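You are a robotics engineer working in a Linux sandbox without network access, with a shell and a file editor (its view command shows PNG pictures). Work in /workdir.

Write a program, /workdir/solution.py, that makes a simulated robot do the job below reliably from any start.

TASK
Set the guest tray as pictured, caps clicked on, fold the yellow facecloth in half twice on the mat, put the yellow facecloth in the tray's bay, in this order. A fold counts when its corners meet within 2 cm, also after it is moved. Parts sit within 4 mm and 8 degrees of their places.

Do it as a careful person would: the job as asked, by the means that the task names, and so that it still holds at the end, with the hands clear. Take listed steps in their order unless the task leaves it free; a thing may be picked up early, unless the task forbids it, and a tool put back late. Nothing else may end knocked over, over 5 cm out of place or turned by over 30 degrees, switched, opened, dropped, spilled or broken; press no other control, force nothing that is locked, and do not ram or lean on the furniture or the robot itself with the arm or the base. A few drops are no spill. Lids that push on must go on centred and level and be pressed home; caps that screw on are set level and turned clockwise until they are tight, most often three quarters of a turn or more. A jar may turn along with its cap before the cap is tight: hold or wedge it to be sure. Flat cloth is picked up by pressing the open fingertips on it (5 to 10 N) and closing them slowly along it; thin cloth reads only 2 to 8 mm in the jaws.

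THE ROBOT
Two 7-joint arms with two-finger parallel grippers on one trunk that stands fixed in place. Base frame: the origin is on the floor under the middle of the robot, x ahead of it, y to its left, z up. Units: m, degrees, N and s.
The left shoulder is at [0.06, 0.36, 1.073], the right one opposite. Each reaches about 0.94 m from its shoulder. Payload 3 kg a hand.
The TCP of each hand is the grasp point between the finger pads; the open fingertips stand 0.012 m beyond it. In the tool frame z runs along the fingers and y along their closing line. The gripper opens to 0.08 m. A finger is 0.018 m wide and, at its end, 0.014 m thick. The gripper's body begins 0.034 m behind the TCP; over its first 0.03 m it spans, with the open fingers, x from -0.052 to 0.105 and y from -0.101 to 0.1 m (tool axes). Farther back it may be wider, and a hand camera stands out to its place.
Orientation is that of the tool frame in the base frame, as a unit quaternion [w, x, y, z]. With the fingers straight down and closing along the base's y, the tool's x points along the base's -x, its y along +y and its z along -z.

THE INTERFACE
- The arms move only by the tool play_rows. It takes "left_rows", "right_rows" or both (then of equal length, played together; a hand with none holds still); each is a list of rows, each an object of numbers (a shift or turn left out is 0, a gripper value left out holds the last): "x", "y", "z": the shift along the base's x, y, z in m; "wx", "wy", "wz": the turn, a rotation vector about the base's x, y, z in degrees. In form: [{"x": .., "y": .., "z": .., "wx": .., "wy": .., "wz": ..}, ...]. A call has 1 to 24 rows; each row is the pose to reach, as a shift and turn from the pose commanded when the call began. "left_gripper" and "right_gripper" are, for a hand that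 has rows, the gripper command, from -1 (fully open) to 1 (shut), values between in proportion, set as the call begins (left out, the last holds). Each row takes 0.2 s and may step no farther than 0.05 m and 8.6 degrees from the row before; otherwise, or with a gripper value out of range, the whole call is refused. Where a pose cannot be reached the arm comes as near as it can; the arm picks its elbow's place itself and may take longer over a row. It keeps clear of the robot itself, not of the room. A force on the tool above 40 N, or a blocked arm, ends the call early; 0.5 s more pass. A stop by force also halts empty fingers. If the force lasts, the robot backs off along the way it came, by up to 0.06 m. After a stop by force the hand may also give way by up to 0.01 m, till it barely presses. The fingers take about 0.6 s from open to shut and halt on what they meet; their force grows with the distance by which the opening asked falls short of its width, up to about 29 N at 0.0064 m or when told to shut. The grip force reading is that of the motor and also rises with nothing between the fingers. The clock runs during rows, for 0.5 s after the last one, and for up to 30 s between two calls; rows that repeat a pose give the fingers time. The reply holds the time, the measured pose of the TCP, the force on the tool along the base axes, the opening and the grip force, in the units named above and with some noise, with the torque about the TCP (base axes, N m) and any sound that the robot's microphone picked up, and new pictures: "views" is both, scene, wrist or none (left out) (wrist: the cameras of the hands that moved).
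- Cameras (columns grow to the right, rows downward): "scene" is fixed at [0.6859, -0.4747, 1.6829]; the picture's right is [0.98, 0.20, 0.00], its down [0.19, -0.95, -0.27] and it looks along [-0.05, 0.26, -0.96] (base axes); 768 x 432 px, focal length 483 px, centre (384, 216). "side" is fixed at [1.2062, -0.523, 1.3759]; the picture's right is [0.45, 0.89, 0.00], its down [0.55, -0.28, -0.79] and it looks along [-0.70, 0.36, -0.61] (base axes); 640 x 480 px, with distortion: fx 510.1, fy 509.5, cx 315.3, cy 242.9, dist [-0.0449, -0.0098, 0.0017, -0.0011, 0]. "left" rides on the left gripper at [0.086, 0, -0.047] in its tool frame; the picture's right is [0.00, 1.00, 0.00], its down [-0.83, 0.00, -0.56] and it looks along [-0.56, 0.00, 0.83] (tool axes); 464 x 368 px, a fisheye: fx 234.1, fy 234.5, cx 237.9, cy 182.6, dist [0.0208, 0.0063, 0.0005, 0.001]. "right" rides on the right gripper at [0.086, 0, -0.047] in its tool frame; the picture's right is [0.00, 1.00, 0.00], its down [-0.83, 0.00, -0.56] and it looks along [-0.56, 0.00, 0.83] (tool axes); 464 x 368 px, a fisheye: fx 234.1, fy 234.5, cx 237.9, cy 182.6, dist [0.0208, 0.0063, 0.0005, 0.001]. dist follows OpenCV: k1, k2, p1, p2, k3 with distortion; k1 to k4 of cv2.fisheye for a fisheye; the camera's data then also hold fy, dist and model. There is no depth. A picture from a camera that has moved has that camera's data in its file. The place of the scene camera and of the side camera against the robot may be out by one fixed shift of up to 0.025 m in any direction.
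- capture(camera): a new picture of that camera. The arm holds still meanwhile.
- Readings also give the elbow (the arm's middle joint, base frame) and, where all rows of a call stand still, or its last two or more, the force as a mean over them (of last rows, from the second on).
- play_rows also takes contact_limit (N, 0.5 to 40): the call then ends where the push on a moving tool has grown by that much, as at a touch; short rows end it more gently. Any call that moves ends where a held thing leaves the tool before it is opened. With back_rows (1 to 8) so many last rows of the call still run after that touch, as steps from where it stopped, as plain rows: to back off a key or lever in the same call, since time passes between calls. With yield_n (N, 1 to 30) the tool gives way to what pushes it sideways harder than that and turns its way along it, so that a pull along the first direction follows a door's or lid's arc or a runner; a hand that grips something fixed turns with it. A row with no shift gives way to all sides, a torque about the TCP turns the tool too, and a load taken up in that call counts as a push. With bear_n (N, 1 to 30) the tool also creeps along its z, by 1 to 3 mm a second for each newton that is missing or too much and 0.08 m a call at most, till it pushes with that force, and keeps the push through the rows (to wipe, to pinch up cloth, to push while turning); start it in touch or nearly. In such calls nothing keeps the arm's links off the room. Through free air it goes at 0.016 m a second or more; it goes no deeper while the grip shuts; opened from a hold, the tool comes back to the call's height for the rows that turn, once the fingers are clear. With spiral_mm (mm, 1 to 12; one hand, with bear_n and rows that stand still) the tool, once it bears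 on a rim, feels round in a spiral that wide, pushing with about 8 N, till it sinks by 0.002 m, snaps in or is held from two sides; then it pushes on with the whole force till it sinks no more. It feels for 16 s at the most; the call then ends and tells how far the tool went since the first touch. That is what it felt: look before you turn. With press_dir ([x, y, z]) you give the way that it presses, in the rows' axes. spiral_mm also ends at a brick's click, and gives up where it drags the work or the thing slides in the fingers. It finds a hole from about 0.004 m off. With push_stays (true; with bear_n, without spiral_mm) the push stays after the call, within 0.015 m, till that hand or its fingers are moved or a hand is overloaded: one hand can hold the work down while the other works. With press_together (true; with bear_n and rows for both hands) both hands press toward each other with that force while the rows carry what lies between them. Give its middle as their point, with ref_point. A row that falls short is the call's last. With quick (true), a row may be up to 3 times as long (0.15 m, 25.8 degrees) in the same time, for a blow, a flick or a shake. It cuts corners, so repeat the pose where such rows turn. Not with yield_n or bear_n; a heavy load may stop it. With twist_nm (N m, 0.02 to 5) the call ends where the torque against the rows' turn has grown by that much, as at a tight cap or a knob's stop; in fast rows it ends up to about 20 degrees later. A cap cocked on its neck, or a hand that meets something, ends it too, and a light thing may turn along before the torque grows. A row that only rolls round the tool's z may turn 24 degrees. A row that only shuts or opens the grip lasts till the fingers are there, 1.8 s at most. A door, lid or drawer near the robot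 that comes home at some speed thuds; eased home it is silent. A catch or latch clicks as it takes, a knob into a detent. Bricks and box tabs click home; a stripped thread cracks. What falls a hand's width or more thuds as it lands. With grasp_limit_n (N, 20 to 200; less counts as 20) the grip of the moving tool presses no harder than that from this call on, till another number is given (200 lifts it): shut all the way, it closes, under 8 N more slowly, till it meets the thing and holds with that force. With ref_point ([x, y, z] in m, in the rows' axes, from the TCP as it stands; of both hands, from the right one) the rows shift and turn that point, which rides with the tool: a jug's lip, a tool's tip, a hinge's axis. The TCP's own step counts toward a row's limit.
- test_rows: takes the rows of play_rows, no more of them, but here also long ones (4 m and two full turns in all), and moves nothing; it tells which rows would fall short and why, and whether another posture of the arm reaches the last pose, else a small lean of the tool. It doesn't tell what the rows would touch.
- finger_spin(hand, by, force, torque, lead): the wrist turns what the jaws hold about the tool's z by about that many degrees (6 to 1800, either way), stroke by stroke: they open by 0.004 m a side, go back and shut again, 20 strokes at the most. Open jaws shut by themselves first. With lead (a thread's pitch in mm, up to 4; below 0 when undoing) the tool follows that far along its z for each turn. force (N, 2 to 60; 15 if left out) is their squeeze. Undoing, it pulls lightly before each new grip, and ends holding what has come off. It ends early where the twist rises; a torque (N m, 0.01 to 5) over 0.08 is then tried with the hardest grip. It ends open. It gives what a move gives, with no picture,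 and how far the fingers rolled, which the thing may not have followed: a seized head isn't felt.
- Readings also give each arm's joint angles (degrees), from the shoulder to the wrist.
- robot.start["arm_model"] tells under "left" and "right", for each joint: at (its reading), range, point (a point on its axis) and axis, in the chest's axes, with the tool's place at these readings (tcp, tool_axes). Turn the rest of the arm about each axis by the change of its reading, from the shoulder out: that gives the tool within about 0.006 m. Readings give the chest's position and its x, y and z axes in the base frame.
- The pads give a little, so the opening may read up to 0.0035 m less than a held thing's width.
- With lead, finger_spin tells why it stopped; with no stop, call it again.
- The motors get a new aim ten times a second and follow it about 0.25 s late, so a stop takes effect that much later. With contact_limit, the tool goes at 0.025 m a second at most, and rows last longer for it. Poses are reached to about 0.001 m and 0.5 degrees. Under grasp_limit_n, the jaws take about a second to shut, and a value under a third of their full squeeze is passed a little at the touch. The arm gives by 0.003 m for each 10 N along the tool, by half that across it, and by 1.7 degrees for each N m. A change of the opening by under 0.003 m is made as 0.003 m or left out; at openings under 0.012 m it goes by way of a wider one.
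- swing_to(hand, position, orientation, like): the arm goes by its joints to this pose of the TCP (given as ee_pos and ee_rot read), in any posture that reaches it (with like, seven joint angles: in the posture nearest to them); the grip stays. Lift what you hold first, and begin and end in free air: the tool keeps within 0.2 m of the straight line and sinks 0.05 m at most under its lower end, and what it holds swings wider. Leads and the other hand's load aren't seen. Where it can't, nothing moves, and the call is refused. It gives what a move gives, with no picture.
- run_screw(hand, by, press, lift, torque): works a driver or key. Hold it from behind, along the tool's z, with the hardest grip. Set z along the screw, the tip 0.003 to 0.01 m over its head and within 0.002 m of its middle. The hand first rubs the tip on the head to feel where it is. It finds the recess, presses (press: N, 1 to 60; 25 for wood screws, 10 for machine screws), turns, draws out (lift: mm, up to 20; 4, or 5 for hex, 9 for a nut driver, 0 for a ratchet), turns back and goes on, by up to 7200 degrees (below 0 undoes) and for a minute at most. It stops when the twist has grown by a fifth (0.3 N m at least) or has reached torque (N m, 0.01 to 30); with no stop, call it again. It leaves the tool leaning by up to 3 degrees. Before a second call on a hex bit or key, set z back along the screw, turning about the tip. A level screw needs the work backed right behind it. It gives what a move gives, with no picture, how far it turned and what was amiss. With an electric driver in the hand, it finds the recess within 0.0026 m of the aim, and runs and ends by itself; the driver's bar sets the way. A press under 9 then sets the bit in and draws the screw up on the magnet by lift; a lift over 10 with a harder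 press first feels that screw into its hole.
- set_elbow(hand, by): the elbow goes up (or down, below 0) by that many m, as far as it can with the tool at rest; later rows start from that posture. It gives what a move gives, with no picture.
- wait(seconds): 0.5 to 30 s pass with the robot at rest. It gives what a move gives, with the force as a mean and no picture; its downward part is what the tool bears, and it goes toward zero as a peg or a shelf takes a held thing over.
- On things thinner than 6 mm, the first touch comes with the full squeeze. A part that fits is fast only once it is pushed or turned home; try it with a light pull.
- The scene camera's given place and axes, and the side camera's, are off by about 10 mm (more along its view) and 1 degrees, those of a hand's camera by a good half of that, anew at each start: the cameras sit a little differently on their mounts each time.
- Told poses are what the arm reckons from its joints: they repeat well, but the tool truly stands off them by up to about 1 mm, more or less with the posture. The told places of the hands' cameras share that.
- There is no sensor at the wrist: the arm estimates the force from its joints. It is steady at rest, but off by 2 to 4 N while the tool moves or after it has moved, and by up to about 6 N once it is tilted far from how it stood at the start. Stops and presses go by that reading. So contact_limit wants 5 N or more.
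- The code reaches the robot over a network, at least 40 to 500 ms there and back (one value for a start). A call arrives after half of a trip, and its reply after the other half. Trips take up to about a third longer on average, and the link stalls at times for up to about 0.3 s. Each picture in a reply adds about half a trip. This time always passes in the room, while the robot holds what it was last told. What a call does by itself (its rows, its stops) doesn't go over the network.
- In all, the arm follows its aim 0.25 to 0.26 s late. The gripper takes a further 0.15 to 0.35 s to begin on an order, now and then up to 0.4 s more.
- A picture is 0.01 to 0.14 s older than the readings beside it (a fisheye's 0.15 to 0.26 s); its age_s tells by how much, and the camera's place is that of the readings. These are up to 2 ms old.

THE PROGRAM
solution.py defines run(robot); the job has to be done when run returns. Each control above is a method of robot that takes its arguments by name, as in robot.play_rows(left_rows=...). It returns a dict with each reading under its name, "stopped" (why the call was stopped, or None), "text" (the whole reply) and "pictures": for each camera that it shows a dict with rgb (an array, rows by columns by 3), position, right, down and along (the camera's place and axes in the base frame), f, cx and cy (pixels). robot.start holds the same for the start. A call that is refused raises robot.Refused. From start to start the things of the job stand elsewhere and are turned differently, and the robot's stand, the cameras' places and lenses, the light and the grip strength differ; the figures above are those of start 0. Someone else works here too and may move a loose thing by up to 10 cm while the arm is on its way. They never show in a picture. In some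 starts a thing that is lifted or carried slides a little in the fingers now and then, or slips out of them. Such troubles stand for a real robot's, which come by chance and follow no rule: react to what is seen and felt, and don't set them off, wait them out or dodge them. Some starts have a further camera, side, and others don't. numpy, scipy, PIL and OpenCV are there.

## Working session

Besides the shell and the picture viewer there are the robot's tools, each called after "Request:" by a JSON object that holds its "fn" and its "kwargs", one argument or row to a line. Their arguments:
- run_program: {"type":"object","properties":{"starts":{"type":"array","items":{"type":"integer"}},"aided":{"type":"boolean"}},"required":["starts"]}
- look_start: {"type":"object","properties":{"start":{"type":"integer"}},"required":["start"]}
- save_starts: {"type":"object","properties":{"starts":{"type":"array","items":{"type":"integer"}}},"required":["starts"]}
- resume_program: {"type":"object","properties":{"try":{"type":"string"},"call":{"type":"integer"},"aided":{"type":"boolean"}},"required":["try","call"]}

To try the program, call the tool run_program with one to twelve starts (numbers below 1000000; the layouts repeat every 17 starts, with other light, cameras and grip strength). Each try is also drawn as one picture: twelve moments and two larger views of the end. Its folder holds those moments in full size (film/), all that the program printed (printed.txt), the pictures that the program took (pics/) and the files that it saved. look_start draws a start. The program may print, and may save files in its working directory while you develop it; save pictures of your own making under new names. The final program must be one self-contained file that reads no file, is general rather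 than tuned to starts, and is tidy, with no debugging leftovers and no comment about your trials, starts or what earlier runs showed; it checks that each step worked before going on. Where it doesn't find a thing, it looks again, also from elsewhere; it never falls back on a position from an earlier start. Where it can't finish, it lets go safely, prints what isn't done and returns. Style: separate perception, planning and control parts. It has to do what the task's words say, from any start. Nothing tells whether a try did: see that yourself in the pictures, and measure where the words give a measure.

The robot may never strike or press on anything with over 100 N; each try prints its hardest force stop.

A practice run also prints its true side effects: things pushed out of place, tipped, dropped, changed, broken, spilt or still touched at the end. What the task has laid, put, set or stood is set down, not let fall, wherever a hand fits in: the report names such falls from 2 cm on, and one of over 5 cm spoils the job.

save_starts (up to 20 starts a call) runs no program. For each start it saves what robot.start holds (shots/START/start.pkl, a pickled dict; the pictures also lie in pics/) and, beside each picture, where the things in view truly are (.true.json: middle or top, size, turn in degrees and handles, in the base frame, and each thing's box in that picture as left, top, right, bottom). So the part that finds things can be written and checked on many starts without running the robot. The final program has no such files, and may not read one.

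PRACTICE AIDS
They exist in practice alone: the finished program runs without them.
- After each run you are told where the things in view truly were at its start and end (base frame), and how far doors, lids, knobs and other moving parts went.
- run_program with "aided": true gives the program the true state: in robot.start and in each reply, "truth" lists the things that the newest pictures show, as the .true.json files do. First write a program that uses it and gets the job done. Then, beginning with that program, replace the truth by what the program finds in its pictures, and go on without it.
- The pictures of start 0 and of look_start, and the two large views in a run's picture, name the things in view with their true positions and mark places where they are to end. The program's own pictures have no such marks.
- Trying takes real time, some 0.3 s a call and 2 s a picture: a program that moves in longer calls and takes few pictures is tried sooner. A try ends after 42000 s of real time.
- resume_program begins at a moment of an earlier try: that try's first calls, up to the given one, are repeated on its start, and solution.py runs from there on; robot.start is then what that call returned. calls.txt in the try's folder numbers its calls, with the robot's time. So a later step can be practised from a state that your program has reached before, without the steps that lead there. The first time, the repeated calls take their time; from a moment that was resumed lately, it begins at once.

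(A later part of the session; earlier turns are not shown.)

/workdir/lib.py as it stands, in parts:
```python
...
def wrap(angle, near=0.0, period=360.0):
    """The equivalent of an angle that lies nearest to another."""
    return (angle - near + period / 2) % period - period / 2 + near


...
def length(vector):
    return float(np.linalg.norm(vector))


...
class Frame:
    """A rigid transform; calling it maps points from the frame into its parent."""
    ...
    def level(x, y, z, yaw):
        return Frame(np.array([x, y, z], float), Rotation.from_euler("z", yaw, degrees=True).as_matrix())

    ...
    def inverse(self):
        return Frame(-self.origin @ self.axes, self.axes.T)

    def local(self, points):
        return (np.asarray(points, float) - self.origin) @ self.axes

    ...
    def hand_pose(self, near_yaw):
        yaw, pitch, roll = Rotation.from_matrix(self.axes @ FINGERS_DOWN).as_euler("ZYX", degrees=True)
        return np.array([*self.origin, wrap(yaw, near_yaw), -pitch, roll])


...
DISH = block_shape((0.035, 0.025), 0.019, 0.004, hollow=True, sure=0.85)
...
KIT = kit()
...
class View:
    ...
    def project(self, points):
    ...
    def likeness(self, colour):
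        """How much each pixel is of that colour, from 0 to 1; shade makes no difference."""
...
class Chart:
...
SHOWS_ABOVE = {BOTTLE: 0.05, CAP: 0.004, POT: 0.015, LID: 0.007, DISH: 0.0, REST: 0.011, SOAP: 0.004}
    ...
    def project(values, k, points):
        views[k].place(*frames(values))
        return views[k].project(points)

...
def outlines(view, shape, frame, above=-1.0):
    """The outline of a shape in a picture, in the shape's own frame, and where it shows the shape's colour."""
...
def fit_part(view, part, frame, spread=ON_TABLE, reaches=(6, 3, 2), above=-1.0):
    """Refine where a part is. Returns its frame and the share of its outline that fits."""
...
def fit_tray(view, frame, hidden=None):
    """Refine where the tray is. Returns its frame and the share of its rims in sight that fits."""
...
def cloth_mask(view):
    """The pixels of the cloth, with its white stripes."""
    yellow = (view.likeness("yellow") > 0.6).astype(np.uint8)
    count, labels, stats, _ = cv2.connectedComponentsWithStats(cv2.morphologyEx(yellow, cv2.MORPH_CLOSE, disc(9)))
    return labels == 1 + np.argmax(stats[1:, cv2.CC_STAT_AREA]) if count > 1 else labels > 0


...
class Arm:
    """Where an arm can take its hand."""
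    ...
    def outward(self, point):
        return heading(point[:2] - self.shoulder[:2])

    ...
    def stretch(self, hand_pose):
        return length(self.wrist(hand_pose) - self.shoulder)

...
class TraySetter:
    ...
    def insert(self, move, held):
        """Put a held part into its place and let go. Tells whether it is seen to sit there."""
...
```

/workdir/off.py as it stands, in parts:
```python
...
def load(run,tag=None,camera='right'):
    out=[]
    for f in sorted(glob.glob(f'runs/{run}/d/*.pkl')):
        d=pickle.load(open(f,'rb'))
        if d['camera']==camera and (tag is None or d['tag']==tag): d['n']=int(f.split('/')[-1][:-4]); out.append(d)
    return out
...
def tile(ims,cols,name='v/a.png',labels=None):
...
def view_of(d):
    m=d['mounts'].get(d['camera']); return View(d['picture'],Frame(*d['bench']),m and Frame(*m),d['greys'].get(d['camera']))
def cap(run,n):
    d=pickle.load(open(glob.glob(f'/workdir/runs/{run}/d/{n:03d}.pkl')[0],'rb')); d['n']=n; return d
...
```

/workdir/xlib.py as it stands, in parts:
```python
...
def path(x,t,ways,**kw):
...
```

```bash
cd /workdir && grep -h -E "bear_n" runs/012_start13/log.txt runs/012_start8/log.txt | cut -c1-420; echo; sed -n '/tray error \[0.3568/,/tray error \[0.0088/p' runs/012_start8/log.txt | cut -c1-300; sed -n '/move teal cap/,/move cream cap/p' runs/012_start8/log.txt | cut -c1-200
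```

```text
 #124 n=10 t=221.4 {'bear_n': 28} r [0.6456, 0.0138, 0.8298] F[-2.9, -1.7, 27.8] w23.8 g23  heard: snap
 #140 n=10 t=248.3 {'bear_n': 28} r [0.6741, -0.0146, 0.8298] F[-4.7, -1.0, 27.7] w23.4 g23  heard: snap
 #155 n=3 t=289.7 {'bear_n': 9, 'spiral_mm': 5} r [0.6967, -0.0446, 0.8318] F[4.2, 0.2, 7.9] w23.0 g23  the right tool went since the first touch: [-0.0051, 0.0007, -0.0001]
 #156 n=10 t=292.3 {'bear_n': 28} r [0.699, -0.0428, 0.8296] F[3.7, -2.1, 27.1] w23.0 g23  heard: snap
 #172 n=10 t=319.3 {'bear_n': 28} r [0.7337, -0.0719, 0.8295] F[-6.4, 1.6, 27.9] w23.4 g23  heard: snap
 #199 n=3 t=370.3 {'bear_n': 9, 'spiral_mm': 5} r [0.5975, -0.0682, 0.7748] F[0.1, 0.7, -0.2] w69.5 g23 STOP stopped in row 3 (right hand): it sank and bears again, or is held from two sides; the commanded pose is now the measured one the right tool went since the first touch: [-0.0021, -0.0021, -0.005] | stopped in row 3 (right hand): it sank and bears again, or is held from two sides; the commanded pose is now the 
 #226 n=3 t=419.5 {'bear_n': 9, 'spiral_mm': 5} r [0.5975, -0.0678, 0.7812] F[0.7, 1.7, 1.8] w60.8 g24 STOP stopped in row 3 (right hand): it sank and bears again, or is held from two sides; the commanded pose is now the measured one the right tool went since the first touch: [0.0004, 0.0002, -0.0057] | stopped in row 3 (right hand): it sank and bears again, or is held from two sides; the commanded pose is now the me
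 #270 n=10 t=484.7 {'bear_n': 28} r [0.658, -0.1257, 0.801] F[-7.2, -1.7, 28.1] w44.6 g23  
 #122 n=3 t=207.1 {'bear_n': 9, 'spiral_mm': 5} r [0.5688, 0.0672, 0.8037] F[2.1, -1.8, 2.3] w29.9 g25 STOP stopped in row 3 (right hand): it sank and bears again, or is held from two sides; the commanded pose is now the measured one the right tool went since the first touch: [-0.0011, -0.0005, -0.0169] | stops so far: 1, the hardest at 40 N | stopped in row 3 (right hand): it sank and bears again, or is held from tw
 #138 n=10 t=231.8 {'bear_n': 28} r [0.448, 0.0697, 0.8299] F[0.3, -2.8, 28.7] w23.0 g25  heard: snap | stops so far: 2, the hardest at 40 N
 #163 n=10 t=271.4 {'bear_n': 28} r [0.4896, 0.0694, 0.8302] F[0.3, -1.7, 27.4] w23.2 g25  heard: snap | stops so far: 2, the hardest at 40 N
 #178 n=10 t=295.3 {'bear_n': 28} r [0.5304, 0.0702, 0.8288] F[2.4, -3.5, 27.4] w23.9 g25  heard: snap | stops so far: 2, the hardest at 40 N
 #194 n=3 t=327.2 {'bear_n': 9, 'spiral_mm': 5} r [0.5711, 0.0678, 0.8305] F[0.0, 1.0, 1.8] w23.2 g25 STOP stopped in row 3 (right hand): it sank and bears again, or is held from two sides; the commanded pose is now the measured one the right tool went since the first touch: [0.003, -0.0009, -0.0116] | heard: snap | stops so far: 2, the hardest at 40 N | stopped in row 3 (right hand): it sank and bears again, or is h
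 #195 n=10 t=329.8 {'bear_n': 28} r [0.5734, 0.0694, 0.8297] F[-1.9, -3.7, 25.3] w23.2 g26  stops so far: 2, the hardest at 40 N
 #303 n=10 t=503.9 {'bear_n': 28} r [0.5541, -0.0216, 0.8013] F[-3.1, -2.3, 27.5] w45.0 g25  stops so far: 2, the hardest at 40 N

> tray error [0.3568 0.0028] 0.2760
 #41 n=12 t=78.2 {'right_gripper': 0.25} r [0.5998, 0.0154, 0.8007] F[0.4, 1.1, 0.7] w29.5 g0  
 #42 n=3 t=80.4 {'contact_limit': 10} r [0.5994, 0.0151, 0.7607] F[-0.7, 2.1, 0.7] w29.5 g0  
 #43 n=5 t=82.4 {'right_gripper': 1.0} r [0.6001, 0.0141, 0.7609] F[1.2, 0.3, -0.2] w4.0 g25  
 #44 n=1 t=83.2  r [0.6001, 0.0141, 0.7609] F[1.1, 0.2, -0.2] w4.0 g25  
 #45 n=2 t=84.2  r [0.6002, 0.016, 0.7751] F[3.7, -2.5, -2.8] w4.0 g25  
 #46 n=12 t=87.1  r [0.4135, 0.014, 0.7776] F[0.8, -0.8, -4.3] w4.0 g25  
 #47 n=12 t=88.7  r [0.3273, 0.0125, 0.7799] F[1.4, 0.8, 0.1] w0.0 g20 STOP stopped in row 6 (right hand): the held thing left the tool; the commanded pose is now the measured one stopped in row 6 (right hand): the held thing left the tool; the commanded pose is now the measured one
 #48 n=3 t=89.9 {'contact_limit': 14} r [0.3266, 0.0123, 0.7631] F[1.7, -0.6, -0.3] w0.0 g19  
 #49 n=5 t=91.9 {'right_gripper': 0.25} r [0.3266, 0.0125, 0.7633] F[1.2, -0.3, -0.4] w30.1 g0  
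 #50 n=4 t=93.3  r [0.3268, 0.0122, 0.8235] F[2.0, -0.1, -0.4] w30.1 g0  
 #51 n=11 t=96.1 {'right_gripper': -1.0} r [0.4968, -0.0288, 0.9257] F[1.4, 0.1, 0.5] w79.7 g0  
 #52 capture right tray error [0.3568 0.0028]
> tray error [0.1277 0.0017] 0.7762
 #53 n=12 t=99.6 {'right_gripper': 0.25} r [0.3701, 0.0137, 0.8043] F[1.9, -0.5, -1.0] w30.2 g0  
 #54 n=1 t=100.3  r [0.3706, 0.0132, 0.8046] F[2.3, -1.2, -0.5] w30.2 g0  
 #55 n=3 t=102.6 {'contact_limit': 10} r [0.3711, 0.0131, 0.7637] F[0.9, -0.1, 1.3] w30.2 g0  
 #56 n=5 t=103.8 {'right_gripper': 1.0} r [0.3709, 0.0122, 0.7638] F[1.2, 0.1, -0.2] w4.0 g25 STOP stopped in row 2 (right hand): the force on the tool passed its limit at 40 N (the readings are from after the stop); the commanded pose is now the measured one stops so far: 1, the hardest at 40 N | s
 #57 n=1 t=104.5  r [0.3709, 0.0122, 0.7638] F[1.5, 0.1, 0.1] w4.0 g25  stops so far: 1, the hardest at 40 N
 #58 n=2 t=105.5  r [0.3707, 0.0131, 0.7783] F[2.7, -1.2, -4.6] w4.0 g25  stops so far: 1, the hardest at 40 N
 #59 n=9 t=107.9  r [0.2556, 0.0154, 0.7817] F[35.9, 7.5, -7.9] w4.1 g26  stops so far: 1, the hardest at 40 N
 #60 n=4 t=109.2 {'contact_limit': 14} r [0.254, 0.016, 0.7646] F[30.4, 5.9, -4.5] w4.0 g25  stops so far: 1, the hardest at 40 N
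 #61 n=5 t=112.1 {'right_gripper': 0.25} r [0.254, 0.0164, 0.7648] F[-0.1, 0.7, -0.3] w29.9 g0  stops so far: 1, the hardest at 40 N
 #62 n=4 t=113.5  r [0.2434, 0.0131, 0.8221] F[2.4, 0.9, 0.1] w29.9 g0  stops so far: 1, the hardest at 40 N
 #63 n=11 t=116.4 {'right_gripper': -1.0} r [0.4236, -0.0254, 0.9261] F[0.5, 1.1, -0.7] w79.9 g0  stops so far: 1, the hardest at 40 N
 #64 capture right tray error [0.1277 0.0017]
> tray error [0.0088 0.0045] -0.1602
> move teal cap True [ 0.      0.      0.0138 60.      0.      0.    ] 0.0460 [0.0307 0.1307]
 #126 n=10 t=213.5 {'right_gripper': -0.15} r [0.5834, -0.2437, 0.834] F[-0.1, -0.1, 1.1] w45.7 g0  stops so far: 1, the hardest at 40 N
 #127 capture right move teal cap
> CHECK seen teal cap err mm [-1.  -0.5  0.5] yaw 48.0 tilt est 0.0 true 0
 #128 n=1 t=214.6  r [0.5827, -0.2444, 0.8341] F[0.7, -0.2, 1.2] w45.7 g0  stops so far: 1, the hardest at 40 N
 #129 n=5 t=218.5 {'contact_limit': 10} r [0.5814, -0.243, 0.7555] F[0.5, -0.5, 3.3] w45.7 g0 STOP stopped in row 5 (right hand): the force on the tool passed its limit at 40 N (the readings are from 
 #130 n=5 t=220.5 {'right_gripper': 1.0} r [0.5813, -0.2429, 0.7555] F[1.2, 0.2, 1.0] w23.0 g26  stops so far: 2, the hardest at 40 N
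 #131 n=1 t=221.3  r [0.5813, -0.2429, 0.7555] F[1.1, 0.1, 1.0] w23.0 g25  stops so far: 2, the hardest at 40 N
 #132 n=2 t=222.2  r [0.5811, -0.243, 0.7678] F[0.2, 0.4, -0.3] w23.0 g26  stops so far: 2, the hardest at 40 N
 #133 n=13 t=225.7  r [0.4473, 0.0661, 0.8713] F[2.1, 1.9, -0.7] w23.0 g25  stops so far: 2, the hardest at 40 N
 #134 capture right move teal cap
> tray seen True
> CHECK tray  err mm [-0.3  2.  -0. ] yaw -0.7 tilt est 0.0 true None
> base seen True
> CHECK base teal bottle err mm [-1.4 -1.2  1. ] yaw -68.7 tilt est 0.0 true 0
> CHECK held teal cap err mm [ 0.1 -0.   0.3] yaw 48.0 tilt est 0.2 true 0
> CHECK refit 0.38 teal cap err mm [0.8 1.1 0.2] yaw 48.0 tilt est 2.7 true 0
 #135 n=2 t=226.8  r [0.4454, 0.0671, 0.8515] F[1.5, -0.4, 0.1] w23.0 g25  stops so far: 2, the hardest at 40 N
 #136 n=1 t=227.6  r [0.4461, 0.0677, 0.8514] F[0.9, 0.7, 0.1] w23.0 g25  stops so far: 2, the hardest at 40 N
 #137 n=2 t=229.2 {'contact_limit': 7} r [0.4462, 0.0678, 0.8351] F[2.3, 1.0, 1.2] w23.0 g25 STOP stopped in row 2 (right hand): the force on the tool changed by as much as was asked; the commanded po
> gap 0.0026
 #138 n=10 t=231.8 {'bear_n': 28} r [0.448, 0.0697, 0.8299] F[0.3, -2.8, 28.7] w23.0 g25  heard: snap | stops so far: 2, the hardest at 40 N
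> gap after press -0.0026
 #139 n=5 t=234.7 {'right_gripper': 0.225} r [0.4479, 0.0695, 0.8303] F[1.4, 1.1, 1.3] w31.0 g0  stops so far: 2, the hardest at 40 N
 #140 n=4 t=236.0  r [0.4456, 0.0677, 0.878] F[2.5, 2.1, 0.6] w31.0 g0  stops so far: 2, the hardest at 40 N
 #141 capture right gap after press -0.0026
> placed teal cap True
> CHECK placed teal cap err mm [-0.3  0.1 -1.5] yaw 75.0 tilt est 0.0 true 0
> move pink cap True [ 0.      0.      0.0138 45.      0.      0.    ] 0.0460 [0.0716 0.1337]
 #142 n=12 t=239.4 {'right_gripper': -0.15} r [0.6697, -0.1791, 0.8342] F[1.8, 1.7, 0.6] w46.1 g0  stops so far: 2, the hardest at 40 N
 #143 capture right move pink cap
> CHECK seen pink cap err mm [0.1 0.  0.5] yaw 15.0 tilt est 0.0 true 0
 #144 n=1 t=240.6  r [0.6678, -0.1777, 0.8341] F[2.1, 0.1, 0.1] w46.1 g0  stops so far: 2, the hardest at 40 N
 #145 n=5 t=244.3 {'contact_limit': 10} r [0.6686, -0.178, 0.7537] F[2.4, 0.5, 0.0] w46.1 g0  stops so far: 2, the hardest at 40 N
 #146 n=5 t=246.3 {'right_gripper': 1.0} r [0.6684, -0.1779, 0.7537] F[1.3, 0.5, -1.3] w0.0 g20  stops so far: 2, the hardest at 40 N
 #147 n=1 t=247.1  r [0.6684, -0.1779, 0.7537] F[1.3, 0.5, -1.3] w0.0 g19  stops so far: 2, the hardest at 40 N
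 #148 n=5 t=249.0 {'right_gripper': -0.15} r [0.6684, -0.1779, 0.7537] F[1.3, 0.5, -1.4] w46.3 g0  stops so far: 2, the hardest at 40 N
 #149 n=5 t=250.6  r [0.6683, -0.1781, 0.8334] F[1.3, -0.4, -0.7] w46.3 g0  stops so far: 2, the hardest at 40 N
> move pink cap True [ 0.      0.      0.0138 45.      0.      0.    ] 0.0460 [0.0716 0.1337]
 #150 n=3 t=252.1 {'right_gripper': -0.15} r [0.6681, -0.1779, 0.8335] F[0.1, 1.3, -0.3] w46.3 g0  stops so far: 2, the hardest at 40 N
 #151 capture right move pink cap
> CHECK seen pink cap err mm [-0.2 -1.8  0.5] yaw 18.0 tilt est 0.0 true 0
> move pink cap True [ 0.      0.      0.0138 15.      0.      0.    ] 0.0460 [0.0716 0.1337]
 #152 n=6 t=254.5 {'right_gripper': -0.15} r [0.7044, -0.089, 0.8345] F[0.6, -1.1, -0.1] w46.3 g0  stops so far: 2, the hardest at 40 N
 #153 capture right move pink cap
> CHECK seen pink cap err mm [ 1.  -0.5  0.5] yaw 18.0 tilt est 0.0 true 0
 #154 n=1 t=255.7  r [0.7058, -0.0889, 0.8344] F[2.1, 1.0, 0.8] w46.3 g0  stops so far: 2, the hardest at 40 N
 #155 n=5 t=259.4 {'contact_limit': 10} r [0.7064, -0.0882, 0.7542] F[2.9, 0.0, 1.9] w46.3 g0  stops so far: 2, the hardest at 40 N
 #156 n=5 t=261.6 {'right_gripper': 1.0} r [0.7064, -0.0883, 0.7542] F[3.0, -0.1, 1.9] w23.2 g25  stops so far: 2, the hardest at 40 N
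 #157 n=1 t=262.4  r [0.7064, -0.0883, 0.7542] F[2.9, -0.2, 1.8] w23.2 g25  stops so far: 2, the hardest at 40 N
 #158 n=2 t=263.4  r [0.7063, -0.0883, 0.7661] F[2.2, -0.4, -1.4] w23.2 g25  stops so far: 2, the hardest at 40 N
 #159 n=11 t=266.3  r [0.4886, 0.0684, 0.8698] F[1.6, 0.9, -0.6] w23.2 g25  stops so far: 2, the hardest at 40 N
 #160 capture right move pink cap
> tray seen True
> CHECK tray  err mm [ 0.5  1.5 -0. ] yaw -0.4 tilt est 0.0 true None
> base seen True
> CHECK base pink bottle err mm [-1.5 -1.1  1. ] yaw 16.6 tilt est 0.0 true 0
> CHECK held pink cap err mm [ 0.2 -0.8 -0.9] yaw 19.0 tilt est 0.1 true 0
> CHECK refit 0.75 pink cap err mm [ 0.5  0.8 -1.3] yaw 19.0 tilt est 1.8 true 0
 #161 n=2 t=267.5  r [0.4864, 0.0673, 0.8502] F[1.8, 0.1, 0.1] w23.2 g25  stops so far: 2, the hardest at 40 N
 #162 n=2 t=268.9 {'contact_limit': 7} r [0.4879, 0.0676, 0.8327] F[1.6, -0.8, 5.6] w23.2 g25  stops so far: 2, the hardest at 40 N
> gap 0.0015
 #163 n=10 t=271.4 {'bear_n': 28} r [0.4896, 0.0694, 0.8302] F[0.3, -1.7, 27.4] w23.2 g25  heard: snap | stops so far: 2, the hardest at 40 N
> gap after press -0.0010
 #164 n=5 t=274.0 {'right_gripper': 0.225} r [0.4896, 0.0693, 0.8295] F[1.2, -0.8, 1.3] w31.3 g0  stops so far: 2, the hardest at 40 N
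 #165 n=4 t=275.3  r [0.4865, 0.0664, 0.8766] F[2.8, 1.9, 0.0] w31.3 g0  stops so far: 2, the hardest at 40 N
 #166 capture right gap after press -0.0010
> placed pink cap True
> CHECK placed pink cap err mm [ 0.5  1.1 -0.5] yaw 3.8 tilt est 0.0 true 0
> move cream cap True [ 0.      0.      0.0138 60.      0.      0.    ] 0.0460 [0.1138 0.1322]
```

```bash
cd /workdir && cat > /tmp/t22.py <<'E'
import sys; sys.path.insert(0,'/workdir')
from off import *
ims=[]
for run in('012_start0','012_start3'):
    for d in load(run)[-3:]:
        v=view_of(d); ims+=[v.rgb,v.likeness('yellow')]; print(d['n'],v.grey, cloth_mask(v).sum())
tile(ims,4)
E
python /tmp/t22.py; grep "^>" runs/012_start0/log.txt runs/012_start3/log.txt
```

```text
25 [0.03 0.02] 613
28 [0.03 0.02] 1132
30 [0.03 0.02] 1093
25 [0.11 0.11] 1818
27 [0.11 0.11] 1740
29 [0.11 0.11] 1276
runs/012_start0/log.txt:> calibrated 0.7716
runs/012_start3/log.txt:> calibrated 0.7990
```

View /workdir/v/a.png

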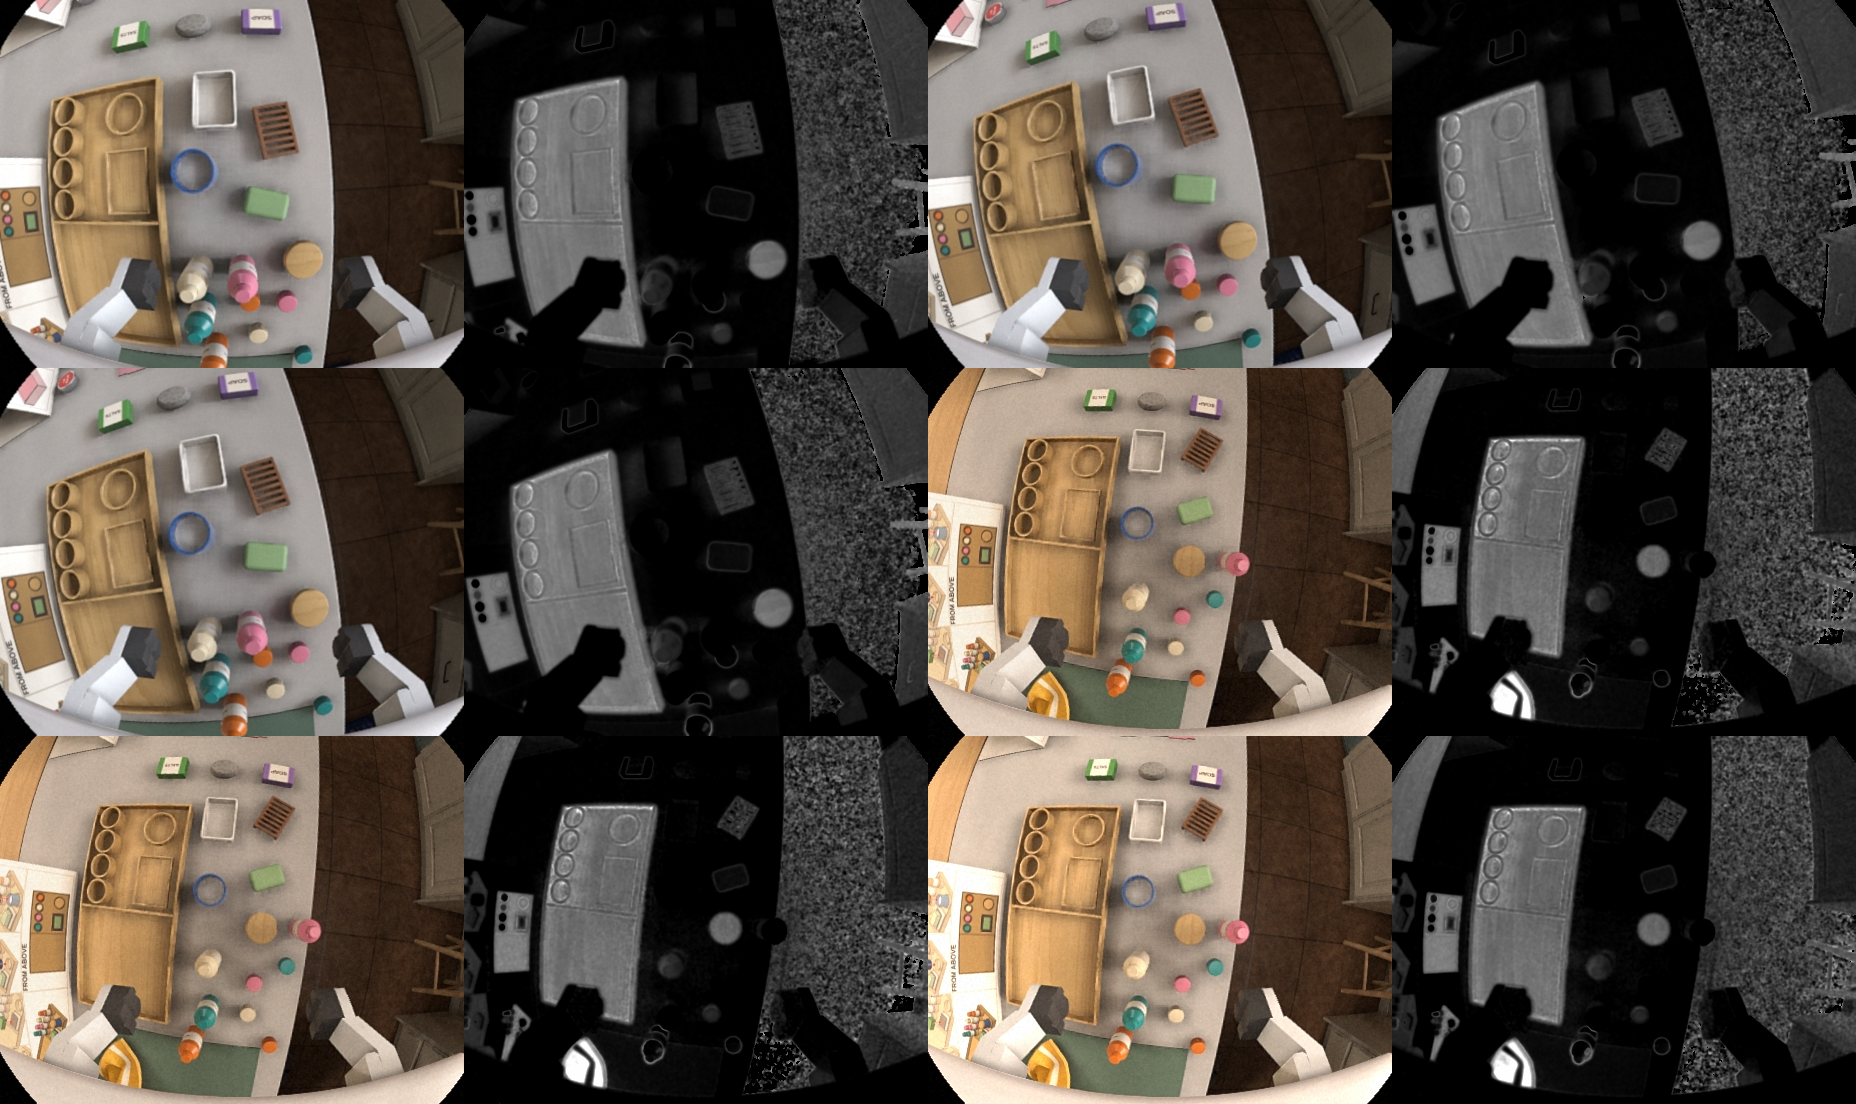

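```bash
cd /workdir && tail -12 runs/012_start0/log.txt | cut -c1-420; tail -9 runs/012_start3/log.txt | cut -c1-420; python - <<'E'
import sys; sys.path.insert(0,'/workdir')
from off import *
for run in('012_start0','012_start3'):
  for d in load(run)[-7:]: print(d['n'],d['reading']['right_joint angles'],d['reading']['right_elbow'])
s=pickle.load(open('shots/0/start.pkl','rb')); print(s['arm_model']['right'])
E
```

```text
 #20 n=5 t=42.2  r [0.6925, -0.263, 0.9235] F[1.2, -2.0, -2.7] w80.0 g0  
 #21 capture right calibrated 0.7716
 #22 n=5 t=44.7  r [0.7666, -0.2623, 0.9235] F[1.2, -2.6, -2.0] w80.0 g0  right hand out of reach, approached as far as the arm can: row 3 (row 3: joint 5, 6 at its end (1 is at the shoulder); short by 0.031 m and 0.0 degrees)
 #23 capture right calibrated 0.7716
 #24 n=17 t=49.4 {'right_gripper': -1.0} r [0.7663, -0.2617, 0.9264] F[-0.3, -1.3, -2.3] w80.0 g0  right hand out of reach, approached as far as the arm can: row 1 (row 1: joint 5, 6 at its end (1 is at the shoulder); short by 0.034 m and 0.0 degrees)
 #25 capture right calibrated 0.7716
 #26 n=14 t=51.3 {'right_gripper': -1.0} r [0.7654, -0.2612, 0.9288] F[0.3, -1.7, -1.4] w80.0 g0  right hand out of reach, approached as far as the arm can: row 1 (row 1: joint 5, 6 at its end (1 is at the shoulder); short by 0.03 m and 0.0 degrees)
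 #27 n=13 t=52.9  r [0.7523, -0.2585, 0.9299] F[1.1, -1.9, -2.9] w80.0 g0  right hand out of reach, approached as far as the arm can: row 2 (row 2: joint 5, 6 at its end (1 is at the shoulder); short by 0.011 m and 7.0 degrees)
 #28 capture right calibrated 0.7716
 #29 n=7 t=54.6 {'right_gripper': -1.0} r [0.7522, -0.2586, 0.9321] F[1.5, -1.7, -1.8] w80.0 g0  right hand out of reach, approached as far as the arm can: row 1 (row 1: joint 5, 6 at its end (1 is at the shoulder); short by 0.027 m and 0.0 degrees)
 #30 capture right calibrated 0.7716
TROUBLE the cloth was not found
 #22 n=5 t=40.2  r [0.6749, -0.5059, 0.9223] F[2.4, 0.7, 0.2] w80.0 g0  
 #23 capture right calibrated 0.7990
 #24 n=15 t=45.2 {'right_gripper': -1.0} r [0.6212, -0.4228, 1.0008] F[1.9, -0.3, -0.1] w80.0 g0  right hand out of reach, approached as far as the arm can: row 5 (row 5: joint 5, 6 at its end (1 is at the shoulder); short by 0.011 m and 2.0 degrees)
 #25 capture right calibrated 0.7990
 #26 n=20 t=46.3 {'right_gripper': -1.0} r [0.6209, -0.4228, 1.0028] F[1.7, -0.1, -1.3] w80.0 g0  right hand out of reach, approached as far as the arm can: row 1 (row 1: joint 5, 6 at its end (1 is at the shoulder); short by 0.026 m and 0.0 degrees)
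 #27 capture right calibrated 0.7990
 #28 n=5 t=47.3 {'right_gripper': -1.0} r [0.6204, -0.4229, 1.0039] F[1.3, 0.3, -1.3] w80.0 g0  right hand out of reach, approached as far as the arm can: row 1 (row 1: joint 5, 6 at its end (1 is at the shoulder); short by 0.014 m and 0.0 degrees)
 #29 capture right calibrated 0.7990
TROUBLE the cloth was not found
17 [-129.8, 23.3, 129.8, 165.8, -112.5, 15.1, -78.1] [0.06, -0.4589, 1.3841]
19 [-124.0, -11.4, 125.6, 135.9, -116.6, -7.3, -56.8] [0.1769, -0.3067, 1.373]
21 [-131.1, -43.5, 122.3, 101.1, -113.0, -30.4, -40.4] [0.2771, -0.2181, 1.272]
23 [-157.5, -49.2, 157.2, 67.2, -163.6, -32.9, 4.0] [0.3391, -0.279, 1.2221]
25 [-157.4, -49.1, 157.0, 67.0, -163.4, -33.4, 3.9] [0.3391, -0.279, 1.2221]
28 [-149.8, -48.2, 149.0, 71.3, -163.1, -32.9, 13.7] [0.3261, -0.2551, 1.231]
30 [-149.8, -48.1, 148.9, 71.2, -163.0, -33.1, 13.7] [0.3251, -0.2549, 1.2309]
17 [-138.9, 23.5, 144.2, 169.3, -114.1, 10.4, -75.3] [0.0429, -0.439, 1.39]
19 [-134.9, 10.4, 129.2, 155.2, -114.0, 7.6, -70.0] [0.101, -0.409, 1.393]
21 [-142.5, -14.9, 126.7, 132.1, -116.7, -10.3, -54.8] [0.2028, -0.3339, 1.3659]
23 [-151.0, -43.0, 120.3, 104.5, -109.3, -29.9, -44.7] [0.31, -0.3031, 1.2759]
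25 [-130.1, -32.1, 117.2, 103.4, -162.7, -32.8, 25.0] [0.2449, -0.254, 1.3209]
27 [-129.8, -32.1, 116.8, 103.3, -162.8, -33.1, 24.9] [0.2441, -0.2541, 1.321]
29 [-129.2, -31.8, 116.4, 103.7, -162.9, -32.6, 25.1] [0.242, -0.2529, 1.3223]
{'at': [-7.05, -30.51, 2.67, 158.63, 1.7, 51.85, -5.85], 'range': [[-164.0, 164.0], [-99.0, 99.0], [-164.0, 164.0], [6.0, 174.0], [-164.0, 164.0], [-33.0, 179.0], [-209.0, 119.0]], 'point': [[0.06, -0.36, 0.0], [0.06, -0.36, 0.0], [-0.0992, -0.3403, 0.2722], [-0.0283, -0.3452, 0.3141], [0.3231, -0.3785, 0.1418], [0.3231, -0.3785, 0.1418], [0.4107, -0.3874, 0.0349]], 'axis': [[0.0, 0.0, 1.0], [0.1227, 0.9924, 0.0], [-0.5039, 0.0623, 0.8615], [0.0828, 0.9963, -0.0236], [0.7826, -0.0797, -0.6175], [0.1011, 0.9949, -0.0003], [0.0003, -0.0003, -1.0]], 'slides': [False, False, False, False, False, False, False], 'tcp': [0.4107, -0.3874, -0.0651], 'tool_axes': [[-1.0, -0.0009, -0.0003], [-0.0009, 1.0, -0.0003], [0.0003, -0.0003, -1.0]]}
```

```bash
cd /workdir && python - <<'E'
import sys; sys.path.insert(0,'/workdir')
from off import *
for run in('012_start8','012_start13','012_start0','011_start1'):
  print(run)
  for d in load(run)[:16]+load(run)[16::6]:
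    r=d['reading']; w,x,y,z=r['right_ee_rot']; f=Frame(np.array(r['right_ee_pos']),Rotation.from_quat([x,y,z,w]).as_matrix()); a=Arm(np.array([.06,-.36,1.073])); hp=f.hand_pose(0)
    wr=f([0,0,-.207])-a.shoulder
    print(d['n'],np.round(r['right_joint angles']).astype(int),'stretch %.2f'%a.stretch(hp),'wrist r %.2f z %.2f'%(length(wr[:2]),wr[2]),'turn %.0f pitch %.0f'%(wrap(hp[3]-a.outward(hp),50),hp[4]))
E
sed -n '/tray error \[0.3574/,/tray error \[ 0.01/p' runs/012_start13/log.txt | cut -c1-200;  sed -n '/CHECK placed pot lid/,$p' runs/012_start13/log.txt | cut -c1-200
```

```text
012_start8
5 [ 17  14  13 122  21  66  38] stretch 0.48 wrist r 0.56 z 0.03 turn -57 pitch -30
7 [ 14  17   3 130  -2  33  38] stretch 0.45 wrist r 0.54 z -0.00 turn -36 pitch 0
9 [ -1  18  17 129 -10  33 -46] stretch 0.45 wrist r 0.54 z -0.00 turn 53 pitch -0
11 [ -16   21   32  129  -19   35 -130] stretch 0.45 wrist r 0.54 z -0.00 turn 144 pitch 0
13 [  -8    2   38  148 -102    1  -79] stretch 0.27 wrist r 0.35 z 0.01 turn 169 pitch -30
15 [  4  13  45 126 -31  66 -32] stretch 0.46 wrist r 0.54 z 0.06 turn 59 pitch -25
17 [  -4   -8   23  152 -136   -2  -40] stretch 0.21 wrist r 0.28 z 0.02 turn 169 pitch -34
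19 [-12   9  24 138 -95   4 -86] stretch 0.34 wrist r 0.42 z 0.02 turn 169 pitch -34
21 [ -12   26   25  117  -73   12 -110] stretch 0.47 wrist r 0.55 z 0.02 turn 169 pitch -34
23 [ -10   48   29   86  -58   25 -130] stretch 0.61 wrist r 0.68 z 0.02 turn 169 pitch -34
25 [ 10  -1  37 130 -22  71 -40] stretch 0.45 wrist r 0.51 z 0.11 turn 58 pitch -28
38 [  5  -1  41 130 -22  71 -40] stretch 0.45 wrist r 0.51 z 0.11 turn 58 pitch -28
40 [ 20  67  24  34 -31 100 -27] stretch 0.72 wrist r 0.80 z 0.05 turn 35 pitch -20
52 [  2  27  42 110 -24  72  -5] stretch 0.54 wrist r 0.61 z 0.05 turn 23 pitch -20
64 [ -6  20  52 122 -22  68   0] stretch 0.49 wrist r 0.56 z 0.05 turn 17 pitch -20
66 [-11  36  37 107 -29  47  11] stretch 0.55 wrist r 0.63 z 0.01 turn 7 pitch 0
73 [  0  36  49 119 -41  43 -15] stretch 0.49 wrist r 0.58 z -0.02 turn 42 pitch -0
103 [ -4  48  53 105 -48  53 -64] stretch 0.55 wrist r 0.64 z -0.02 turn 92 pitch -0
134 [  6  29  43 120 -30  42  38] stretch 0.49 wrist r 0.58 z 0.01 turn -18 pitch -0
166 [  7  31  40 114 -29  44  34] stretch 0.51 wrist r 0.60 z 0.01 turn -15 pitch 0
198 [ 14  38  29  99 -24  49  54] stretch 0.58 wrist r 0.67 z 0.01 turn -40 pitch -0
237 [ -10   74   38   52  -51   41 -158] stretch 0.70 wrist r 0.77 z -0.05 turn 177 pitch -25
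276 [  3  24  35 130 -26  32 -32] stretch 0.44 wrist r 0.53 z -0.02 turn 50 pitch 0
306 [  3  32  32 116 -25  40 -39] stretch 0.51 wrist r 0.60 z -0.02 turn 55 pitch -0
367 [ 23  64  15  38 -23  97 -28] stretch 0.72 wrist r 0.80 z 0.05 turn 35 pitch -20
012_start13
5 [ 12  27  16 104  17  70  43] stretch 0.56 wrist r 0.64 z 0.03 turn -57 pitch -30
7 [  7   8   7 144  -2  28  40] stretch 0.38 wrist r 0.47 z -0.00 turn -38 pitch 0
9 [ -2   9  16 144  -5  27 -48] stretch 0.38 wrist r 0.47 z -0.00 turn 52 pitch -0
11 [ -12    9   26  144   -9   28 -135] stretch 0.38 wrist r 0.47 z -0.00 turn 142 pitch -0
13 [  8  12  20 138 -82   4 -99] stretch 0.36 wrist r 0.43 z 0.01 turn 169 pitch -30
15 [ 21  23  24 108 -31  71 -36] stretch 0.54 wrist r 0.62 z 0.06 turn 59 pitch -25
17 [   4   -3   13  149 -120    0  -58] stretch 0.25 wrist r 0.32 z 0.02 turn 169 pitch -34
19 [  -3    5    6  142 -103    1  -76] stretch 0.31 wrist r 0.38 z 0.02 turn 169 pitch -34
21 [  -8   15    2  131  -78    2 -100] stretch 0.40 wrist r 0.47 z 0.02 turn 169 pitch -34
23 [ -22   28   12  113  -57    9 -122] stretch 0.50 wrist r 0.58 z 0.02 turn 170 pitch -34
25 [ 11  16  32 110 -29  78 -36] stretch 0.53 wrist r 0.60 z 0.11 turn 58 pitch -28
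38 [ 21  14  21 111 -27  77 -39] stretch 0.53 wrist r 0.60 z 0.11 turn 59 pitch -28
40 [ 6 62  4 40 -6 98 -7] stretch 0.71 wrist r 0.79 z 0.05 turn 9 pitch -20
53 [24 29  9 97  2 73 16] stretch 0.59 wrist r 0.67 z 0.05 turn -18 pitch -20
55 [  3  24   7 117  -4  39 -46] stretch 0.51 wrist r 0.60 z 0.01 turn 49 pitch 0
62 [ 22  41  12  93 -12  47 -35] stretch 0.60 wrist r 0.69 z -0.02 turn 42 pitch -0
67 [ 22  40  13  92 -11  49 -36] stretch 0.61 wrist r 0.69 z -0.00 turn 43 pitch -0
96 [  8  45  23  86 -20  53 -97] stretch 0.62 wrist r 0.71 z -0.00 turn 109 pitch -0
127 [ 15  40  21  92 -17  51 -63] stretch 0.60 wrist r 0.69 z 0.01 turn 72 pitch 0
159 [  8  44  23  87 -20  54 -83] stretch 0.62 wrist r 0.71 z 0.01 turn 93 pitch 0
195 [ 21  34   8 112  -7  34 -12] stretch 0.53 wrist r 0.61 z -0.06 turn 17 pitch -0
231 [-12  39   5  98  -5  43 -60] stretch 0.59 wrist r 0.67 z -0.03 turn 63 pitch -0
260 [ -1  34   3 107  -3  39 -40] stretch 0.55 wrist r 0.64 z -0.03 turn 42 pitch 0
012_start0
5 [  2   7  17 132  23  64  34] stretch 0.43 wrist r 0.51 z 0.03 turn -56 pitch -30
7 [ -1  15   8 133  -4  32  39] stretch 0.43 wrist r 0.52 z -0.00 turn -36 pitch 0
9 [-14  16  20 133 -11  32 -46] stretch 0.43 wrist r 0.52 z -0.00 turn 54 pitch -0
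11 [ -31   19   36  132  -21   34 -129] stretch 0.43 wrist r 0.52 z -0.00 turn 144 pitch -0
13 [ -24  -11   55  172  -13  -15 -154] stretch 0.22 wrist r 0.30 z 0.01 turn 169 pitch -30
15 [-53 -22  92 138   2  56 -56] stretch 0.41 wrist r 0.49 z 0.06 turn 59 pitch -25
17 [-130   23  130  166 -112   15  -78] stretch 0.18 wrist r 0.25 z 0.02 turn 169 pitch -34
19 [-124  -11  126  136 -117   -7  -57] stretch 0.32 wrist r 0.39 z 0.02 turn 169 pitch -34
21 [-131  -44  122  101 -113  -30  -40] stretch 0.45 wrist r 0.53 z 0.02 turn 169 pitch -34
23 [-158  -49  157   67 -164  -33    4] stretch 0.53 wrist r 0.60 z 0.02 turn 169 pitch -34
25 [-157  -49  157   67 -163  -33    4] stretch 0.53 wrist r 0.60 z 0.02 turn 169 pitch -34
28 [-150  -48  149   71 -163  -33   14] stretch 0.51 wrist r 0.59 z 0.03 turn 161 pitch -35
30 [-150  -48  149   71 -163  -33   14] stretch 0.51 wrist r 0.59 z 0.03 turn 161 pitch -35
011_start1
4 [ 10   7  11 134  22  63  32] stretch 0.43 wrist r 0.51 z 0.02 turn -54 pitch -30
6 [ 16  -7  16 150  -3  46 -21] stretch 0.35 wrist r 0.43 z 0.05 turn 24 pitch -10
8 [ 24 -10  25 150 -41  50 -56] stretch 0.33 wrist r 0.42 z 0.05 turn 96 pitch -34
10 [  34   -7   -8  164  -29    3 -149] stretch 0.26 wrist r 0.35 z 0.03 turn 172 pitch -20
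14 [  11    4   -3  142 -102    2  -74] stretch 0.31 wrist r 0.38 z 0.02 turn 167 pitch -34
17 [   6   20    2  124  -65    5 -110] stretch 0.44 wrist r 0.52 z 0.02 turn 168 pitch -34
20 [  -3   40   14   94  -46   18 -133] stretch 0.59 wrist r 0.66 z 0.02 turn 168 pitch -34
24 [12 41 -2 77  2 62  1] stretch 0.65 wrist r 0.74 z 0.08 turn -2 pitch -0
27 [ 14  15  -1 118   0  46   1] stretch 0.50 wrist r 0.59 z 0.08 turn -2 pitch 0
30 [ 16  -5   1 146   0  39   2] stretch 0.37 wrist r 0.45 z 0.08 turn -3 pitch 0
38 [ 24  30   8 110  -6  41 -55] stretch 0.54 wrist r 0.63 z -0.01 turn 59 pitch -0
48 [ 36  38   5 100 -25  61 -34] stretch 0.57 wrist r 0.66 z -0.07 turn 54 pitch -25
51 [35 51  1 72 -6 91 -8] stretch 0.67 wrist r 0.74 z -0.05 turn 11 pitch -34
54 [ 33  35  -4 104  12  54  22] stretch 0.56 wrist r 0.65 z -0.05 turn -32 pitch -15
57 [ 32  26   6 119 -37  40 -63] stretch 0.49 wrist r 0.58 z -0.03 turn 96 pitch -20
60 [ 18  17  10 126  -5  38 -58] stretch 0.47 wrist r 0.56 z 0.03 turn 61 pitch -0
64 [ 23  28  -5 109   4  43  -3] stretch 0.55 wrist r 0.63 z 0.01 turn 0 pitch 0
83 [  -2   40    5  104  -50    3 -132] stretch 0.55 wrist r 0.61 z -0.03 turn 175 pitch -35
> tray error [0.3574 0.0036] 0.0866
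 #41 n=12 t=82.2 {'right_gripper': 0.25} r [0.7203, -0.1286, 0.8007] F[1.1, 0.5, -0.1] w30.2 g0  
 #42 n=1 t=83.0  r [0.7192, -0.1292, 0.8007] F[0.7, 0.6, -0.1] w30.2 g0  
 #43 n=3 t=85.2 {'contact_limit': 10} r [0.7194, -0.1288, 0.7605] F[0.0, 0.8, 0.8] w30.2 g0  
 #44 n=5 t=87.3 {'right_gripper': 1.0} r [0.7193, -0.1283, 0.7605] F[-2.0, 1.3, 1.3] w4.0 g23  
 #45 n=1 t=88.1  r [0.7193, -0.1283, 0.7605] F[-1.7, 1.3, 1.4] w4.0 g23  
 #46 n=3 t=89.3  r [0.7203, -0.1292, 0.7753] F[1.5, 1.2, -2.9] w4.0 g23  
 #47 n=12 t=92.3  r [0.5865, 0.0016, 0.7785] F[1.2, 0.7, -2.9] w4.0 g23  
 #48 n=12 t=95.3  r [0.4728, 0.1139, 0.7789] F[17.8, -14.1, -5.0] w4.0 g23  
 #49 n=3 t=96.5 {'contact_limit': 14} r [0.4718, 0.1146, 0.7649] F[13.4, -14.9, -2.0] w4.0 g23  
 #50 n=5 t=99.3 {'right_gripper': 0.25} r [0.4718, 0.1145, 0.7649] F[-0.2, 0.6, -0.1] w29.9 g0  
 #51 n=4 t=100.8  r [0.4646, 0.1216, 0.8253] F[0.4, 0.9, 1.3] w29.9 g0  
 #52 n=11 t=103.6 {'right_gripper': -1.0} r [0.5621, -0.0349, 0.9262] F[-0.1, -0.1, 2.1] w79.9 g0  
 #53 capture right tray error [0.3574 0.0036]
> tray error [ 0.01   -0.0006] 0.0155
> CHECK placed pot lid err mm [-1.3 -0.   1. ] yaw 18.1 tilt est 0.0 true 0
 #274 n=12 t=492.1 {'right_gripper': -1.0} r [0.5632, -0.0326, 0.9264] F[-0.2, 0.5, 1.9] w79.9 g0  
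 #275 capture right placed pot lid
> tray error [-0.347  -0.0032] -0.0009
 #276 n=12 t=495.4 {'right_gripper': 0.25} r [0.4711, 0.1146, 0.8027] F[0.1, 1.7, 0.0] w29.9 g0  
 #277 n=1 t=496.2  r [0.4726, 0.1139, 0.8026] F[0.1, 1.9, -0.1] w29.9 g0  
 #278 n=2 t=498.5 {'contact_limit': 10} r [0.4714, 0.1135, 0.764] F[0.9, 1.4, 0.8] w29.9 g0  
 #279 n=5 t=500.5 {'right_gripper': 1.0} r [0.4713, 0.1137, 0.7641] F[1.1, 2.2, 0.4] w4.0 g23  
 #280 n=1 t=501.4  r [0.4713, 0.1137, 0.7641] F[0.2, 1.8, 0.3] w4.0 g23  
 #281 n=2 t=502.4  r [0.4724, 0.1134, 0.778] F[0.6, -1.1, -3.8] w4.0 g23  
 #282 n=12 t=505.4  r [0.6056, -0.016, 0.7772] F[-2.6, 4.8, -4.1] w4.0 g23  
 #283 n=11 t=508.2  r [0.7188, -0.1273, 0.7763] F[-0.9, 3.1, -3.8] w4.0 g23  
 #284 n=3 t=509.4 {'contact_limit': 14} r [0.7187, -0.127, 0.7609] F[-1.7, 5.4, -3.0] w4.0 g23  
 #285 n=5 t=511.8 {'right_gripper': 0.25} r [0.7187, -0.127, 0.7608] F[0.5, 0.9, 0.3] w29.9 g0  
 #286 n=4 t=513.2  r [0.7193, -0.1279, 0.8223] F[0.7, 1.6, 0.3] w29.9 g0  
 #287 n=11 t=516.2 {'right_gripper': -1.0} r [0.7792, -0.2798, 0.9263] F[-1.9, 0.9, 1.4] w79.9 g0  
 #288 capture right tray error [-0.347  -0.0032]
> tray error [-0.0018  0.002 ] 0.4312
```

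```bash
cd /workdir && cat > /tmp/t23.py <<'E'
import sys; sys.path.insert(0,'/workdir')
from off import *
import re
ims=[];lab=[]
for run in('012_start8','012_start13'):
    L=open(f'runs/{run}/log.txt').read().split('\n'); n=None
    for l in L:
        m=re.match(r' #(\d+) capture',l)
        if m: n=int(m[1])
        m=re.match(r'> placed (.*) (True|False)',l)
        if m:
            d=cap(run,n); v=view_of(d); b=Frame(*d['bench']); p=[p for p in KIT if p.name==m[1]][0]
            t=[x for x in d['truth'] if x['name']=="tray's bay"][0]; tray=Frame.level(*b.local(t['top'])[:2],.003,t['yaw']-b.yaw)
            tray,sh=fit_tray(v,tray)
            place=tray@Frame.level(*p.place,0); f,s=fit_part(v,p,place,above=SHOWS_ABOVE[p.shape])
            im=v.rgb.copy(); c=v.project(place([0,0,p.shape.height*.7])).astype(int)
            im=cv2.resize(im,None,fx=2,fy=2,interpolation=cv2.INTER_CUBIC)
            if p.shape is not DISH:
              for loop,cnt in outlines(v,p.shape,f,SHOWS_ABOVE[p.shape]):
                for q in (v.project(f(loop[cnt]))*2+.5).astype(int): im[q[1],q[0]]=(255,0,0)
            im=cv2.getRectSubPix(im,(260,260),tuple(map(float,c*2))); ims.append(im); e=place.inverse()@f; lab.append('%s %.2f %s t%.2f'%(m[2][0],s,np.round(e.xy*1000,1),sh))
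tile(ims,7,labels=lab)
E
python /tmp/t23.py
```

```text
(no output)
```

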